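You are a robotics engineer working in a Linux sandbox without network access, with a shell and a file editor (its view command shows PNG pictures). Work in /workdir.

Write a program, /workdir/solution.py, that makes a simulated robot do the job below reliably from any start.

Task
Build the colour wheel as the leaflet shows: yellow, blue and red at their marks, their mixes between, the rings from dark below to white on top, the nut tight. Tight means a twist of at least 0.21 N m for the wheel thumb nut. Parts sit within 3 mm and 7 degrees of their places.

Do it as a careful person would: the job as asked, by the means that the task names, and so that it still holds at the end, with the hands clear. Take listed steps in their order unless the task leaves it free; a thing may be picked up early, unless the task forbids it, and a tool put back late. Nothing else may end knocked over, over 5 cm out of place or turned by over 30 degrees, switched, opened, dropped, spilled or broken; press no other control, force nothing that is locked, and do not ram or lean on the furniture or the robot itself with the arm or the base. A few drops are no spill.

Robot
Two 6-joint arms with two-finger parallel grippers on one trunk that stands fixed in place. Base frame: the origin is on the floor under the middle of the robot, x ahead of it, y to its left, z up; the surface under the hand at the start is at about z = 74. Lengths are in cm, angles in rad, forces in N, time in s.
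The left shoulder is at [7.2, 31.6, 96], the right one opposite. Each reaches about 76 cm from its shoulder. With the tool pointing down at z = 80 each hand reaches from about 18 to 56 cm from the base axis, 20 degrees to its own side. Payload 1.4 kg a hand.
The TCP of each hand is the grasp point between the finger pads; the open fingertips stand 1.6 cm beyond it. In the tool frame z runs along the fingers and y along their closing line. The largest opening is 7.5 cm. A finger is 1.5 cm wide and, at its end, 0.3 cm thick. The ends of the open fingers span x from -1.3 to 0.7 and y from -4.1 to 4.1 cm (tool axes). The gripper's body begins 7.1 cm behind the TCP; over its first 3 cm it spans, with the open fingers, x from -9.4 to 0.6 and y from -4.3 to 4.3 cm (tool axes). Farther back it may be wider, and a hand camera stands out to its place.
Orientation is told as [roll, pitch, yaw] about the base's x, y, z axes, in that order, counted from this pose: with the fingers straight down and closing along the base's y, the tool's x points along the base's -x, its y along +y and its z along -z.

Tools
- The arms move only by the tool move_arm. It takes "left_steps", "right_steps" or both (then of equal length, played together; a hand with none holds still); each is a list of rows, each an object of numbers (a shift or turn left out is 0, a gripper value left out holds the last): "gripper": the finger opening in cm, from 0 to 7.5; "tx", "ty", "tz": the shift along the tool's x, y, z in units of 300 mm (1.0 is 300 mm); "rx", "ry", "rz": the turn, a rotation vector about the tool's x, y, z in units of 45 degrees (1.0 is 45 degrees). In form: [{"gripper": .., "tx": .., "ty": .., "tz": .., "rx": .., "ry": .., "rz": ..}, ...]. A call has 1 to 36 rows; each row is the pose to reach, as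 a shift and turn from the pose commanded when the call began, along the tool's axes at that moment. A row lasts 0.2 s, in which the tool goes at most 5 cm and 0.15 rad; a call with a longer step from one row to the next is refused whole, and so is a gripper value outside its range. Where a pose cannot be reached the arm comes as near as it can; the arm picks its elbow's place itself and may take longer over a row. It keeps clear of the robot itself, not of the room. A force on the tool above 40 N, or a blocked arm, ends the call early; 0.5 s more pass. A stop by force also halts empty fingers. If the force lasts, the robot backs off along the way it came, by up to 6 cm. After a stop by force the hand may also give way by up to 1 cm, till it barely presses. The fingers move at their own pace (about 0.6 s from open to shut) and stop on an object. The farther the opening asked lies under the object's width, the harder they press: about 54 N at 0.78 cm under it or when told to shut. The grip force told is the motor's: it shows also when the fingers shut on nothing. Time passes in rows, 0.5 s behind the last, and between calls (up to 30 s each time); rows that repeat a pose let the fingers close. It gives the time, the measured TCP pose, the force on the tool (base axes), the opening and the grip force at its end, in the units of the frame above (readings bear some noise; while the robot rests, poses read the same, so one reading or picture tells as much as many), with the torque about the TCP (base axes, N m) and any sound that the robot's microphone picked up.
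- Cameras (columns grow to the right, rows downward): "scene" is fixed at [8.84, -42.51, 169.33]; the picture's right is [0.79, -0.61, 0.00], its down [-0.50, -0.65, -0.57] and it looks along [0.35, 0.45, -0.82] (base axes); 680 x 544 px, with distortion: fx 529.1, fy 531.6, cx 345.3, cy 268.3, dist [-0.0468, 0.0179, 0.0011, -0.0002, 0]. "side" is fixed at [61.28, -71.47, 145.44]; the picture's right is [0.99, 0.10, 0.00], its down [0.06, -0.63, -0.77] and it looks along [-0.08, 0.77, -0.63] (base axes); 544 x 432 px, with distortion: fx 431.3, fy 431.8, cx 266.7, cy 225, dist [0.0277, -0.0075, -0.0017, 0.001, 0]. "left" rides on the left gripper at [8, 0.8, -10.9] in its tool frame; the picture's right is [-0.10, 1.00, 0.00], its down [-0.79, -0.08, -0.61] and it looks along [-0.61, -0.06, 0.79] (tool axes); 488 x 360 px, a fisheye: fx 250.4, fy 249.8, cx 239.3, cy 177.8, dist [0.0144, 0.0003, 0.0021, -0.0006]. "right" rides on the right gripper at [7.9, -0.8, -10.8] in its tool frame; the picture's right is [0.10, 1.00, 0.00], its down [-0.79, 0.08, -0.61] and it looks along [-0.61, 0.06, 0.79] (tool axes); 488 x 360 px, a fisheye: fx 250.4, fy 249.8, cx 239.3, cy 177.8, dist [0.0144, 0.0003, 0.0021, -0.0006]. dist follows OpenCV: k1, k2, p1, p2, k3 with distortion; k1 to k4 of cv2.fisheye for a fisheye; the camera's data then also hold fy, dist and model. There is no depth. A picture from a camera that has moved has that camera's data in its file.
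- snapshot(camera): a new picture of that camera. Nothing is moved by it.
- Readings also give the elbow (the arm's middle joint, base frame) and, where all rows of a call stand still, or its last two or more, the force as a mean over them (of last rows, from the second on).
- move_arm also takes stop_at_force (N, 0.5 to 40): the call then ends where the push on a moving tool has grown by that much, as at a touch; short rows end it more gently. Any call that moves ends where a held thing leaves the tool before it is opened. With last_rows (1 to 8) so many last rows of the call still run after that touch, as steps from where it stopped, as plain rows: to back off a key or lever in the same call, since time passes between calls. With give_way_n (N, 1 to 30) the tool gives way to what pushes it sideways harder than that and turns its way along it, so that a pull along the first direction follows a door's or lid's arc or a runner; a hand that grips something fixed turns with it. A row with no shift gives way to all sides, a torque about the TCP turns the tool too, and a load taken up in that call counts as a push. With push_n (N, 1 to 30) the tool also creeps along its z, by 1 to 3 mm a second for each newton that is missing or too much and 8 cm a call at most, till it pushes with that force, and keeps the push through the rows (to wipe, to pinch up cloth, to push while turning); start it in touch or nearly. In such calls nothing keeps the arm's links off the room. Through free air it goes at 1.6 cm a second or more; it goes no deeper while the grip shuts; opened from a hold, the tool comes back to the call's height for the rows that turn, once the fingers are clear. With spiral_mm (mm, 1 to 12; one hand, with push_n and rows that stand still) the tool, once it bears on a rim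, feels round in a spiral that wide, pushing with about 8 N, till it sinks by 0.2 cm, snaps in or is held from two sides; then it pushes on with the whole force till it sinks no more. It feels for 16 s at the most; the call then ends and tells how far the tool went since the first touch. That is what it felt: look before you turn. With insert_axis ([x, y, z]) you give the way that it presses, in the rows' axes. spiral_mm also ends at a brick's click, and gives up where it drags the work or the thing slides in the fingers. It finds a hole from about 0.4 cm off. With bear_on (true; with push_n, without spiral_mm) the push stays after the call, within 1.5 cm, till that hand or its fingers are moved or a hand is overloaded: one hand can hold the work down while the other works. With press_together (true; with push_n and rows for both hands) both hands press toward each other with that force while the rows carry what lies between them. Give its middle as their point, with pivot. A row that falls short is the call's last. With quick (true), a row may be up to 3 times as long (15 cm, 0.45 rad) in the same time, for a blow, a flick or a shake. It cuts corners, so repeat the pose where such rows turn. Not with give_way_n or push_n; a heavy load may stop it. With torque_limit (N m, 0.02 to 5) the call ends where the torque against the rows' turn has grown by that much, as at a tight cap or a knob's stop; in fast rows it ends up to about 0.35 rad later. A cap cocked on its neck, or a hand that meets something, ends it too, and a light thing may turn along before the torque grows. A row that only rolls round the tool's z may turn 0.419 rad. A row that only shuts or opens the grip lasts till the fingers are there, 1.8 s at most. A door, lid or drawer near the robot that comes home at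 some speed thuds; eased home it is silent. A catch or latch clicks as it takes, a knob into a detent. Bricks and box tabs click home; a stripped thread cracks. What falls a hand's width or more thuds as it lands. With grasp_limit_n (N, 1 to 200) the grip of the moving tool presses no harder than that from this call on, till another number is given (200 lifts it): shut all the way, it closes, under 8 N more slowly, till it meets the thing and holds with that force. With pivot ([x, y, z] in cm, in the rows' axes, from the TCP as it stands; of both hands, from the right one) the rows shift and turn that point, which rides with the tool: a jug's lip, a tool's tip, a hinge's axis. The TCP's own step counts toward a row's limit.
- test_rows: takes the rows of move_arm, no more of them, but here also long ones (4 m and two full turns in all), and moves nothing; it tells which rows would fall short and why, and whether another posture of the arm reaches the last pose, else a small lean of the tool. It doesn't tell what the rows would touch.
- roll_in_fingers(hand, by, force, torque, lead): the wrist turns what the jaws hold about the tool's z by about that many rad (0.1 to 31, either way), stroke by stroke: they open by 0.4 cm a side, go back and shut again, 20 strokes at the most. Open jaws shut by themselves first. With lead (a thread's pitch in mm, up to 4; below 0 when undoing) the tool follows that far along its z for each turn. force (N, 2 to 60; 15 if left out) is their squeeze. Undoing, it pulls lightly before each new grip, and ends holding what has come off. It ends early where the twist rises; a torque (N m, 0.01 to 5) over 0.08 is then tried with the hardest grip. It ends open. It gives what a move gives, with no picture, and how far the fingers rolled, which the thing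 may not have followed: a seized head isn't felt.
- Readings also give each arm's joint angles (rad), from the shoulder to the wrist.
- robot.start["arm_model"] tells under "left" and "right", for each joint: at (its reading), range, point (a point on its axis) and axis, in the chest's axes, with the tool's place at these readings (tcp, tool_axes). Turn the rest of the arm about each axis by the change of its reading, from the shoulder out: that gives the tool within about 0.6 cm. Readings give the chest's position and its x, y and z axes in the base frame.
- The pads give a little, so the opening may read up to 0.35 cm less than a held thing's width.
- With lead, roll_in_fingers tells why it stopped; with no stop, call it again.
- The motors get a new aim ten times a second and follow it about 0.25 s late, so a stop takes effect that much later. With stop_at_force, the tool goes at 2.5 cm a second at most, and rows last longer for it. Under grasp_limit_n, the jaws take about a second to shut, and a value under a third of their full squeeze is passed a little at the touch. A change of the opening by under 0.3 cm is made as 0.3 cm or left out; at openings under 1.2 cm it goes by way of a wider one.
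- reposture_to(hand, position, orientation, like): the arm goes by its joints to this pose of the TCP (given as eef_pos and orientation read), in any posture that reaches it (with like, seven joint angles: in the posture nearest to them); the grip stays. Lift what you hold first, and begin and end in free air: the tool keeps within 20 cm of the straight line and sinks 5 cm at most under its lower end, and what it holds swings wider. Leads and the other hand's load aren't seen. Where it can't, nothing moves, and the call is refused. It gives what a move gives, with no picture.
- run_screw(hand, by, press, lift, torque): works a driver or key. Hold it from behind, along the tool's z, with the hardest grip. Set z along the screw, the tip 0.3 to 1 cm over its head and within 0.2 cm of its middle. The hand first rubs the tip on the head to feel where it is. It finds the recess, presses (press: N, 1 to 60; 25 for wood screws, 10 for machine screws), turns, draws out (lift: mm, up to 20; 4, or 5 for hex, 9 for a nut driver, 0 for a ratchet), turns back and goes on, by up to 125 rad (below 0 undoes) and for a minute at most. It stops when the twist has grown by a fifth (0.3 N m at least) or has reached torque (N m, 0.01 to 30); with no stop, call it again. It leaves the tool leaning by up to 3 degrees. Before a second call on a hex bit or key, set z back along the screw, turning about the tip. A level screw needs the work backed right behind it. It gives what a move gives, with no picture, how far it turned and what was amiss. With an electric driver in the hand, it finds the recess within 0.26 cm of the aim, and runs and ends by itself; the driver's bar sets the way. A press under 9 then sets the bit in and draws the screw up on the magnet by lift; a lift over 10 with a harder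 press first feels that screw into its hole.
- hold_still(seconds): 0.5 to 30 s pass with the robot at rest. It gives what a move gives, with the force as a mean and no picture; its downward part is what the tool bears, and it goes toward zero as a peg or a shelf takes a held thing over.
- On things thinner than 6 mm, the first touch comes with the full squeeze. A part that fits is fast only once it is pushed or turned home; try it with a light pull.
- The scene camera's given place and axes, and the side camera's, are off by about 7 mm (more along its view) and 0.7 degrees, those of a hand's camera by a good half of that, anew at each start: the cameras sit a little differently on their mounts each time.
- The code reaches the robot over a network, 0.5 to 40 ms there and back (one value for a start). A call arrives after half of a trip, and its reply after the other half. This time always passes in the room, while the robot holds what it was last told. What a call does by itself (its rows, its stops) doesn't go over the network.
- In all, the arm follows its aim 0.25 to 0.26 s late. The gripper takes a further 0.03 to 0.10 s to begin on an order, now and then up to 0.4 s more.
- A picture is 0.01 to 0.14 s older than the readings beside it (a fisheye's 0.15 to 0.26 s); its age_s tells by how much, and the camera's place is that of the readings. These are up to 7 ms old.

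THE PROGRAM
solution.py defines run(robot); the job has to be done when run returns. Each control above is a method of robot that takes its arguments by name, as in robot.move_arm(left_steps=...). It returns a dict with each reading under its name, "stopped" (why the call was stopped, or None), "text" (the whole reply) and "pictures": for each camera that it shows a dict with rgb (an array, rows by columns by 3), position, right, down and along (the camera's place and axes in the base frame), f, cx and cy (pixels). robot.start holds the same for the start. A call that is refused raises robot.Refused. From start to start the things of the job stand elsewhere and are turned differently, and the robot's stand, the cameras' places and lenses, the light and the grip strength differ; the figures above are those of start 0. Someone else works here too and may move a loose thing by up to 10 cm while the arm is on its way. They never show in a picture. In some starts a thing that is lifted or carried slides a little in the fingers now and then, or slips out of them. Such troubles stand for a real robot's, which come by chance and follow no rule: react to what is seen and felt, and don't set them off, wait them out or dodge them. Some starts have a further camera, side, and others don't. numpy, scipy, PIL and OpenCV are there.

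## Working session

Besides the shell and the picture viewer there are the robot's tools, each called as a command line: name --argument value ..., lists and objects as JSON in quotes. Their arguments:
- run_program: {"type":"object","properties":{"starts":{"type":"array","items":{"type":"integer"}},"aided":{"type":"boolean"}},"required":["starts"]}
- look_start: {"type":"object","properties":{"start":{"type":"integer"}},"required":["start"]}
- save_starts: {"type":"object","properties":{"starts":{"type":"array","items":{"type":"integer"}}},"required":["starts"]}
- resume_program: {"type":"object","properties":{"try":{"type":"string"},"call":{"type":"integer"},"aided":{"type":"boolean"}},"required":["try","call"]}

Start 0 reads:
t: 0.0
left_eef_pos: [18.75, 53.02, 102.49]
left_orientation: [0.012, 0.009, 0.016]
left_ft_force: [-0.2, -0.5, -0.4]
left_torque: [-0.03, -0.03, 0.02]
left_opening: 7.5
left_finger_force: 0.0
left_joint angles: [-0.925, 0.068, 0.0, 1.578, 1.492, 1.585, -0.909]
left_elbow: [8.29, 33.01, 122.29]
right_eef_pos: [30.52, -37.54, 96.83]
right_orientation: [-0.009, 0.038, -0.016]
right_ft_force: [0.0, 0.2, -0.4]
right_torque: [0.01, 0.03, -0.01]
right_opening: 7.5
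right_finger_force: 0.0
right_joint angles: [-0.248, 0.134, 0.0, 1.735, 1.306, 1.588, -0.232]
right_elbow: [11.4, -31.4, 122.21]
chest position: [-0.01, -0.01, 95.99]
chest axes: [[1.0, -0.0004, 0.0], [0.0004, 1.0, 0.0], [0.0, 0.0, 1.0]]
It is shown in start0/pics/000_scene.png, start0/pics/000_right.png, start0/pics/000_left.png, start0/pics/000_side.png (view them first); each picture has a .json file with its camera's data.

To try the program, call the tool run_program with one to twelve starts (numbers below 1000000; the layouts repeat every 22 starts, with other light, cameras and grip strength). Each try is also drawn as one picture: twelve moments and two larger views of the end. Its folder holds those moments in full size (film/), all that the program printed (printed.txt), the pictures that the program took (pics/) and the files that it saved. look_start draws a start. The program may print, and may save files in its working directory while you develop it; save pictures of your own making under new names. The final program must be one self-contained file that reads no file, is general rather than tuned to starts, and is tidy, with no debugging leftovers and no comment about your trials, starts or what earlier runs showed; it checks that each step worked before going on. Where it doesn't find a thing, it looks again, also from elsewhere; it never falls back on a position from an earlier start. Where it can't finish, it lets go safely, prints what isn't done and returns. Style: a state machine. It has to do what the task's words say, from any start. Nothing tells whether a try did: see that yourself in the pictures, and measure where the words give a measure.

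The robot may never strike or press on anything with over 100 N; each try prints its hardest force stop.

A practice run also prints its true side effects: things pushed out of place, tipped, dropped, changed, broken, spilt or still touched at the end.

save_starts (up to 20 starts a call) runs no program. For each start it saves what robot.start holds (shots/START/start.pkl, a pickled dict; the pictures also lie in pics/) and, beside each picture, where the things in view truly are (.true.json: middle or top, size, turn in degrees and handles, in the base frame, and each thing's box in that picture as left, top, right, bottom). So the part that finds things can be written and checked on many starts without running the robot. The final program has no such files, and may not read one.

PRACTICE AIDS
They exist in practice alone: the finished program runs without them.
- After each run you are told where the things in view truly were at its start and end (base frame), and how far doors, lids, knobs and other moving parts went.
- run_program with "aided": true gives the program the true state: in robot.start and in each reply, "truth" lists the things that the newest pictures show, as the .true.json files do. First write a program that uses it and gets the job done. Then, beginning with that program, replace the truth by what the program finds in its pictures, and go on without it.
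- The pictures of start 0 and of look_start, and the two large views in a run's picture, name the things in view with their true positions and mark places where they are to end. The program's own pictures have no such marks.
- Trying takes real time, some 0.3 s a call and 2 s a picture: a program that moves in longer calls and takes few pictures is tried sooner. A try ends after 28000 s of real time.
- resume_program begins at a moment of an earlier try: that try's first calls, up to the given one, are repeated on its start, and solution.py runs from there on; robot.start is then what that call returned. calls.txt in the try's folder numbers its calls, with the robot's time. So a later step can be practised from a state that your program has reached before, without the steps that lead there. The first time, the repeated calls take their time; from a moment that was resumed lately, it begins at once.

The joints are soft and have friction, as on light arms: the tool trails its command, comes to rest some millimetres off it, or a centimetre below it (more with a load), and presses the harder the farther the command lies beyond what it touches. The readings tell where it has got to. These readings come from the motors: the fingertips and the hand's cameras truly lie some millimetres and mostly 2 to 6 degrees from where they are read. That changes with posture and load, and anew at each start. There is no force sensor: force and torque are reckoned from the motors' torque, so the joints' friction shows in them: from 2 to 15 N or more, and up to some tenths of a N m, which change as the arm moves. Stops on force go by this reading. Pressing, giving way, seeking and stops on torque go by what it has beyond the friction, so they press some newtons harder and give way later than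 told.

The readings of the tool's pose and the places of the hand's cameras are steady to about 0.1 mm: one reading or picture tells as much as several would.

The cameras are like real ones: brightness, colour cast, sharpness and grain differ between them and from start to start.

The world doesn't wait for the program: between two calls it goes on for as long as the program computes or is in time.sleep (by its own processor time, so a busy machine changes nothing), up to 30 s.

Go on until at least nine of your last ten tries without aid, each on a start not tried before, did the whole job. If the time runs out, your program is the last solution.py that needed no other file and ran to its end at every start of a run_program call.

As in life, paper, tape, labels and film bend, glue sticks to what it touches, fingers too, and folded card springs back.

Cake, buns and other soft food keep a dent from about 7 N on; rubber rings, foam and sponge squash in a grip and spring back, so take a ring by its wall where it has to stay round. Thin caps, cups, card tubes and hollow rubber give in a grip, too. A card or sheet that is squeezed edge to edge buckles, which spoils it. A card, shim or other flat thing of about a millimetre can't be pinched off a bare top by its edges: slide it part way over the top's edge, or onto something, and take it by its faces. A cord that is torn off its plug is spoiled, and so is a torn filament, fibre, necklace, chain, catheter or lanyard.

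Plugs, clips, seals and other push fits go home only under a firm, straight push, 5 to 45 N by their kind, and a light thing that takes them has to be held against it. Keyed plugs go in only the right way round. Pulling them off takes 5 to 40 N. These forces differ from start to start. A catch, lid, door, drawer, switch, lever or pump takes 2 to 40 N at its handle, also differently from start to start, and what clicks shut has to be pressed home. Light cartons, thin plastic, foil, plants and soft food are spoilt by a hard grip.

```bash
cd /workdir; ls -laR . | head -60; nproc; free -g; python3 -V; python3 -c "import cv2, numpy, scipy; print(cv2.__version__, numpy.__version__, scipy.__version__)"; pip list 2>/dev/null
```

```text
.:
total 16
drwxr-xr-x  4 agent agent 4096 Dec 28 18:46 .
drwxr-xr-x 22 root  root  4096 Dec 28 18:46 ..
drwxr-xr-x  2 agent agent 4096 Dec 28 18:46 pics
drwxr-xr-x  3 agent agent 4096 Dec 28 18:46 start0

./pics:
total 8
drwxr-xr-x 2 agent agent 4096 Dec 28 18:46 .
drwxr-xr-x 4 agent agent 4096 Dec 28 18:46 ..

./start0:
total 12
drwxr-xr-x 3 agent agent 4096 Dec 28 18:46 .
drwxr-xr-x 4 agent agent 4096 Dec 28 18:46 ..
drwxr-xr-x 2 agent agent 4096 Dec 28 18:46 pics

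./start0/pics:
total 1492
drwxr-xr-x 2 agent agent   4096 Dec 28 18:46 .
drwxr-xr-x 3 agent agent   4096 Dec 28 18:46 ..
-rw-r--r-- 1 agent agent    273 Jan  1  1970 000_left.json
-rw-r--r-- 1 agent agent 268106 Jan  1  1970 000_left.png
-rw-r--r-- 1 agent agent    274 Jan  1  1970 000_right.json
-rw-r--r-- 1 agent agent 280542 Jan  1  1970 000_right.png
-rw-r--r-- 1 agent agent    275 Jan  1  1970 000_scene.json
-rw-r--r-- 1 agent agent 592840 Jan  1  1970 000_scene.png
-rw-r--r-- 1 agent agent    272 Jan  1  1970 000_side.json
-rw-r--r-- 1 agent agent 355901 Jan  1  1970 000_side.png
2
               total        used        free      shared  buff/cache   available
Mem:               3           0           3           0           0           3
Swap:              0           0           0
Python 3.13.15
4.12.0 2.3.5 1.16.1
```

View /workdir/start0/pics/000_scene.png

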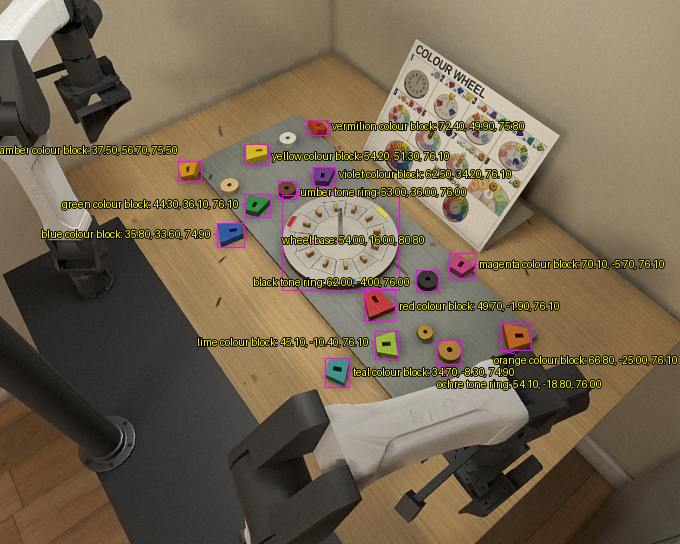

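View /workdir/start0/pics/000_right.png

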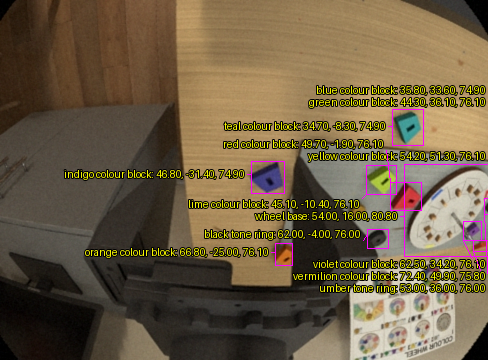

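View /workdir/start0/pics/000_left.png

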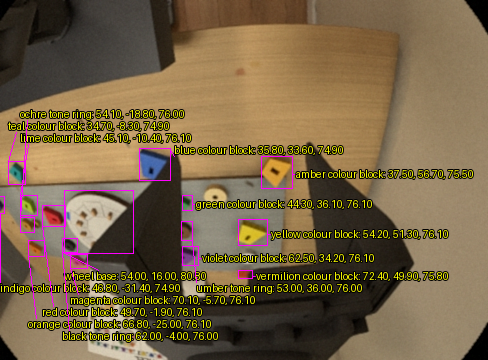

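View /workdir/start0/pics/000_side.png

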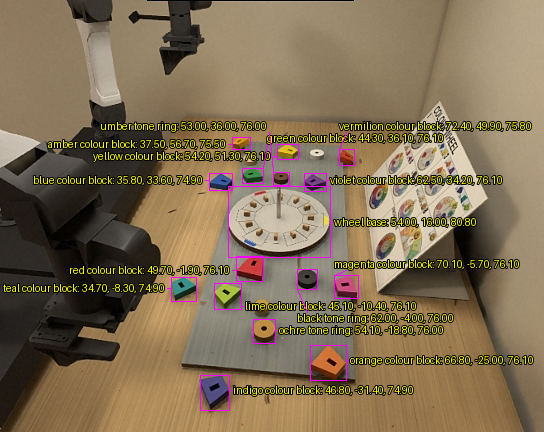

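save_starts --starts '[0,1,2,3,4,5,6,7,8,9,10,11,12,13,14,15,16,17,18,19]'

```text
shots/0: start.pkl, pics/000_scene.true.json, pics/000_right.true.json, pics/000_left.true.json, pics/000_side.true.json
shots/1: start.pkl, pics/000_scene.true.json, pics/000_right.true.json, pics/000_left.true.json, pics/000_side.true.json
shots/2: start.pkl, pics/000_scene.true.json, pics/000_right.true.json, pics/000_left.true.json, pics/000_side.true.json
shots/3: start.pkl, pics/000_scene.true.json, pics/000_right.true.json, pics/000_left.true.json, pics/000_side.true.json
shots/4: start.pkl, pics/000_scene.true.json, pics/000_right.true.json, pics/000_left.true.json, pics/000_side.true.json
shots/5: start.pkl, pics/000_scene.true.json, pics/000_right.true.json, pics/000_left.true.json, pics/000_side.true.json
shots/6: start.pkl, pics/000_scene.true.json, pics/000_right.true.json, pics/000_left.true.json, pics/000_side.true.json
shots/7: start.pkl, pics/000_scene.true.json, pics/000_right.true.json, pics/000_left.true.json, pics/000_side.true.json
shots/8: start.pkl, pics/000_scene.true.json, pics/000_right.true.json, pics/000_left.true.json, pics/000_side.true.json
shots/9: start.pkl, pics/000_scene.true.json, pics/000_right.true.json, pics/000_left.true.json, pics/000_side.true.json
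shots/10: start.pkl, pics/000_scene.true.json, pics/000_right.true.json, pics/000_left.true.json, pics/000_side.true.json
shots/11: start.pkl, pics/000_scene.true.json, pics/000_right.true.json, pics/000_left.true.json, pics/000_side.true.json
shots/12: start.pkl, pics/000_scene.true.json, pics/000_right.true.json, pics/000_left.true.json, pics/000_side.true.json
shots/13: start.pkl, pics/000_scene.true.json, pics/000_right.true.json, pics/000_left.true.json, pics/000_side.true.json
shots/14: start.pkl, pics/000_scene.true.json, pics/000_right.true.json, pics/000_left.true.json, pics/000_side.true.json
shots/15: start.pkl, pics/000_scene.true.json, pics/000_right.true.json, pics/000_left.true.json, pics/000_side.true.json
shots/16: start.pkl, pics/000_scene.true.json, pics/000_right.true.json, pics/000_left.true.json, pics/000_side.true.json
shots/17: start.pkl, pics/000_scene.true.json, pics/000_right.true.json, pics/000_left.true.json, pics/000_side.true.json
shots/18: start.pkl, pics/000_scene.true.json, pics/000_right.true.json, pics/000_left.true.json, pics/000_side.true.json
shots/19: start.pkl, pics/000_scene.true.json, pics/000_right.true.json, pics/000_left.true.json, pics/000_side.true.json
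```

```bash
cd /workdir; cat start0/pics/*.json
```

```text
{"position": [10.93, 53.62, 113.52], "right": [0.0822, 0.9965, 0.0102], "down": [0.7934, -0.0716, 0.6045], "along": [0.6031, -0.0417, -0.7965], "f": 250.4, "cx": 239.3, "cy": 177.8, "fy": 249.8, "dist": [0.0144, 0.0003, 0.0021, -0.0006], "model": "fisheye", "age_s": 0.162}{"position": [23.01, -38.15, 107.98], "right": [-0.0826, 0.9965, -0.0053], "down": [0.8104, 0.0703, 0.5817], "along": [0.5801, 0.0438, -0.8134], "f": 250.4, "cx": 239.3, "cy": 177.8, "fy": 249.8, "dist": [0.0144, 0.0003, 0.0021, -0.0006], "model": "fisheye", "age_s": 0.231}{"position": [8.84, -42.51, 169.33], "right": [0.7917, -0.6109, 0.0], "down": [-0.5023, -0.6509, -0.5693], "along": [0.3478, 0.4507, -0.8221], "f": 529.1, "cx": 345.3, "cy": 268.3, "fy": 531.6, "dist": [-0.0468, 0.0179, 0.0011, -0.0002, 0], "model": "radial", "age_s": 0.076}{"position": [61.28, -71.47, 145.44], "right": [0.995, 0.1002, 0.0], "down": [0.0635, -0.6301, -0.774], "along": [-0.0776, 0.7701, -0.6332], "f": 431.3, "cx": 266.7, "cy": 225.0, "fy": 431.8, "dist": [0.0277, -0.0075, -0.0017, 0.001, 0], "model": "radial", "age_s": 0.098}
```

```bash
cd /workdir; ls shots/0 shots/0/pics; cat shots/0/pics/000_scene.true.json; echo; python3 -c "
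import pickle,pprint
s=pickle.load(open('shots/0/start.pkl','rb'))
for k,v in s.items():
    if k=='pictures':
        for c,p in v.items(): print(c,{a:(b if a!='rgb' else b.shape) for a,b in p.items()})
    else: print(k,v)
"
```

```text
shots/0:
pics
start.pkl

shots/0/pics:
000_left.json
000_left.png
000_left.true.json
000_right.json
000_right.png
000_right.true.json
000_scene.json
000_scene.png
000_scene.true.json
000_side.json
000_side.png
000_side.true.json
{"time_s": 0.0, "things": [{"name": "wheel base", "centre": [54.0, 16.0, 80.8], "size": [26.0, 26.0, 11.2], "yaw": -90.0, "tilt": 0, "foot_top_z": [75.2, 86.4], "box": [282, 195, 399, 290]}, {"name": "yellow colour block", "centre": [54.2, 51.3, 76.1], "size": [6.0, 5.3, 1.8], "yaw": 60.0, "tilt": 0, "foot_top_z": [75.2, 77.0], "box": [245, 144, 268, 165]}, {"name": "lime colour block", "centre": [45.1, -10.4, 76.1], "size": [5.3, 3.9, 1.8], "yaw": -123.0, "tilt": 0, "foot_top_z": [75.2, 77.0], "box": [375, 331, 398, 359]}, {"name": "green colour block", "centre": [44.3, 36.1, 76.1], "size": [5.6, 4.6, 1.8], "yaw": -56.0, "tilt": 0, "foot_top_z": [75.2, 77.0], "box": [245, 194, 270, 217]}, {"name": "teal colour block", "centre": [34.7, -8.3, 74.9], "size": [5.3, 3.9, 1.8], "yaw": -139.0, "tilt": 0, "foot_top_z": [74.0, 75.8], "box": [325, 358, 349, 387]}, {"name": "blue colour block", "centre": [35.8, 33.6, 74.9], "size": [6.0, 5.3, 1.8], "yaw": 66.0, "tilt": 0, "foot_top_z": [74.0, 75.8], "box": [217, 223, 244, 247]}, {"name": "indigo colour block", "centre": [46.8, -31.4, 74.9], "size": [5.3, 3.9, 1.8], "yaw": 123.0, "tilt": 0, "foot_top_z": [74.0, 75.8]}, {"name": "violet colour block", "centre": [62.5, 34.2, 76.1], "size": [5.6, 4.6, 1.8], "yaw": -42.0, "tilt": 0, "foot_top_z": [75.2, 77.0], "box": [313, 167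, 335, 186]}, {"name": "magenta colour block", "centre": [70.1, -5.7, 76.1], "size": [5.3, 3.9, 1.8], "yaw": -76.0, "tilt": 0, "foot_top_z": [75.2, 77.0], "box": [449, 253, 475, 278]}, {"name": "red colour block", "centre": [49.7, -1.9, 76.1], "size": [6.0, 5.3, 1.8], "yaw": 168.0, "tilt": 0, "foot_top_z": [75.2, 77.0], "box": [364, 289, 395, 321]}, {"name": "vermilion colour block", "centre": [72.4, 49.9, 75.8], "size": [5.3, 3.9, 1.8], "yaw": 81.0, "tilt": 26, "foot_top_z": [73.9, 77.6], "box": [307, 120, 328, 135]}, {"name": "orange colour block", "centre": [66.8, -25.0, 76.1], "size": [5.6, 4.6, 1.8], "yaw": 55.0, "tilt": 0, "foot_top_z": [75.2, 77.0], "box": [501, 323, 531, 350]}, {"name": "amber colour block", "centre": [37.5, 56.7, 75.5], "size": [5.3, 3.9, 1.8], "yaw": -34.0, "tilt": 16, "foot_top_z": [73.8, 77.3], "box": [178, 161, 201, 181]}, {"name": "black tone ring", "centre": [62.0, -4.0, 76.0], "size": [4.4, 4.4, 1.6], "yaw": -90.0, "tilt": 0, "foot_top_z": [75.2, 76.8], "box": [416, 270, 438, 291]}, {"name": "umber tone ring", "centre": [53.0, 36.0, 76.0], "size": [4.4, 4.4, 1.6], "yaw": -90.0, "tilt": 0, "foot_top_z": [75.2, 76.8], "box": [278, 181, 296, 199]}, {"name": "ochre tone ring", "centre": [54.1, -18.8, 76.0], "size": [4.4, 4.4, 1.6], "yaw": -171.0, "tilt": 0, "foot_top_z": [75.2, 76.8], "box": [437, 340, 461, 364]}]}
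stopped None
text t: 0.0
left_eef_pos: [18.75, 53.02, 102.49]
left_orientation: [0.012, 0.009, 0.016]
left_ft_force: [-0.2, -0.5, -0.4]
left_torque: [-0.03, -0.03, 0.02]
left_opening: 7.5
left_finger_force: 0.0
left_joint angles: [-0.925, 0.068, 0.0, 1.578, 1.492, 1.585, -0.909]
left_elbow: [8.29, 33.01, 122.29]
right_eef_pos: [30.52, -37.54, 96.83]
right_orientation: [-0.009, 0.038, -0.016]
right_ft_force: [0.0, 0.2, -0.4]
right_torque: [0.01, 0.03, -0.01]
right_opening: 7.5
right_finger_force: 0.0
right_joint angles: [-0.248, 0.134, 0.0, 1.735, 1.306, 1.588, -0.232]
right_elbow: [11.4, -31.4, 122.21]
chest position: [-0.01, -0.01, 95.99]
chest axes: [[1.0, -0.0004, 0.0], [0.0004, 1.0, 0.0], [0.0, 0.0, 1.0]]
t 0.0
left_eef_pos [18.75, 53.02, 102.49]
left_orientation [0.012, 0.009, 0.016]
left_ft_force [-0.2, -0.5, -0.4]
left_torque [-0.03, -0.03, 0.02]
left_opening 7.5
left_finger_force 0.0
left_joint angles [-0.925, 0.068, 0.0, 1.578, 1.492, 1.585, -0.909]
left_elbow [8.29, 33.01, 122.29]
right_eef_pos [30.52, -37.54, 96.83]
right_orientation [-0.009, 0.038, -0.016]
right_ft_force [0.0, 0.2, -0.4]
right_torque [0.01, 0.03, -0.01]
right_opening 7.5
right_finger_force 0.0
right_joint angles [-0.248, 0.134, 0.0, 1.735, 1.306, 1.588, -0.232]
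right_elbow [11.4, -31.4, 122.21]
chest position [-0.01, -0.01, 95.99]
chest axes [[1.0, -0.0004, 0.0], [0.0004, 1.0, 0.0], [0.0, 0.0, 1.0]]
scene {'position': array([  8.84, -42.51, 169.33]), 'right': array([ 0.7917, -0.6109,  0.    ]), 'down': array([-0.5023, -0.6509, -0.5693]), 'along': array([ 0.3478,  0.4507, -0.8221]), 'f': 529.1, 'cx': 345.3, 'cy': 268.3, 'fy': 531.6, 'dist': array([-0.0468,  0.0179,  0.0011, -0.0002,  0.    ]), 'model': 'radial', 'age_s': 0.076, 'rgb': (544, 680, 3)}
right {'position': array([ 23.01, -38.15, 107.98]), 'right': array([-0.0826,  0.9965, -0.0053]), 'down': array([0.8104, 0.0703, 0.5817]), 'along': array([ 0.5801,  0.0438, -0.8134]), 'f': 250.4, 'cx': 239.3, 'cy': 177.8, 'fy': 249.8, 'dist': array([ 0.0144,  0.0003,  0.0021, -0.0006]), 'model': 'fisheye', 'age_s': 0.231, 'rgb': (360, 488, 3)}
left {'position': array([ 10.93,  53.62, 113.52]), 'right': array([0.0822, 0.9965, 0.0102]), 'down': array([ 0.7934, -0.0716,  0.6045]), 'along': array([ 0.6031, -0.0417, -0.7965]), 'f': 250.4, 'cx': 239.3, 'cy': 177.8, 'fy': 249.8, 'dist': array([ 0.0144,  0.0003,  0.0021, -0.0006]), 'model': 'fisheye', 'age_s': 0.162, 'rgb': (360, 488, 3)}
side {'position': array([ 61.28, -71.47, 145.44]), 'right': array([0.995 , 0.1002, 0.    ]), 'down': array([ 0.0635, -0.6301, -0.774 ]), 'along': array([-0.0776,  0.7701, -0.6332]), 'f': 431.3, 'cx': 266.7, 'cy': 225.0, 'fy': 431.8, 'dist': array([ 0.0277, -0.0075, -0.0017,  0.001 ,  0.    ]), 'model': 'radial', 'age_s': 0.098, 'rgb': (432, 544, 3)}
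arm_model {'left': {'at': [-0.92485, 0.06807, 0.0, 1.5776, 1.49243, 1.58511, -0.90967], 'range': [[-2.58309, 3.01942], [-1.53589, 2.05949], [0.0, 0.0], [0.03491, 3.05433], [-1.53589, 1.53589], [0.03491, 3.10669], [-2.05949, 2.05949]], 'point': [[6.0, 30.0, -4.09], [7.21, 31.6, 0.0], [7.21, 31.6, 0.0], [8.29, 33.03, 26.34], [23.26, 52.9, 30.49], [25.65, 56.07, 23.1], [23.24, 52.96, 19.56]], 'axis': [[0.0, 0.0, -1.0], [-0.7985, 0.602, 0.0], [0.0, 0.0, 0.0], [-0.7985, 0.602, 0.0], [-0.7985, 0.602, 0.0], [0.602, 0.7985, 0.0034], [0.0093, -0.0113, 0.9999]], 'slides': [False, False, False, False, False, False, False], 'tcp': [18.72, 53.04, 6.5], 'tool_axes': [[-0.9998, -0.0153, 0.0092], [-0.0152, 0.9998, 0.0114], [-0.0093, 0.0113, -0.9999]]}, 'right': {'at': [-0.24749, 0.13491, 0.0, 1.73521, 1.30603, 1.58773, -0.23161], 'range': [[-2.58309, 3.01942], [-1.53589, 2.05949], [0.0, 0.0], [0.03491, 3.05433], [-1.53589, 1.53589], [0.03491, 3.10669], [-2.05949, 2.05949]], 'point': [[6.0, -30.0, -4.09], [7.94, -30.49, 0.0], [7.94, -30.49, 0.0], [11.38, -31.36, 26.16], [35.8, -37.52, 24.67], [39.38, -38.43, 17.13], [35.41, -37.49, 13.74]], 'axis': [[0.0, 0.0, 1.0], [0.2449, 0.9696, 0.0], [0.0, 0.0, 0.0], [0.2449, 0.9696, 0.0], [0.2449, 0.9696, 0.0], [-0.969, 0.2447, 0.0347], [-0.0378, -0.0079, -0.9993]], 'slides': [False, False, False, False, False, False, False], 'tcp': [30.52, -37.52, 0.82], 'tool_axes': [[-0.9992, 0.0157, 0.0376], [0.0154, 0.9998, -0.0084], [-0.0378, -0.0079, -0.9993]]}}
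```

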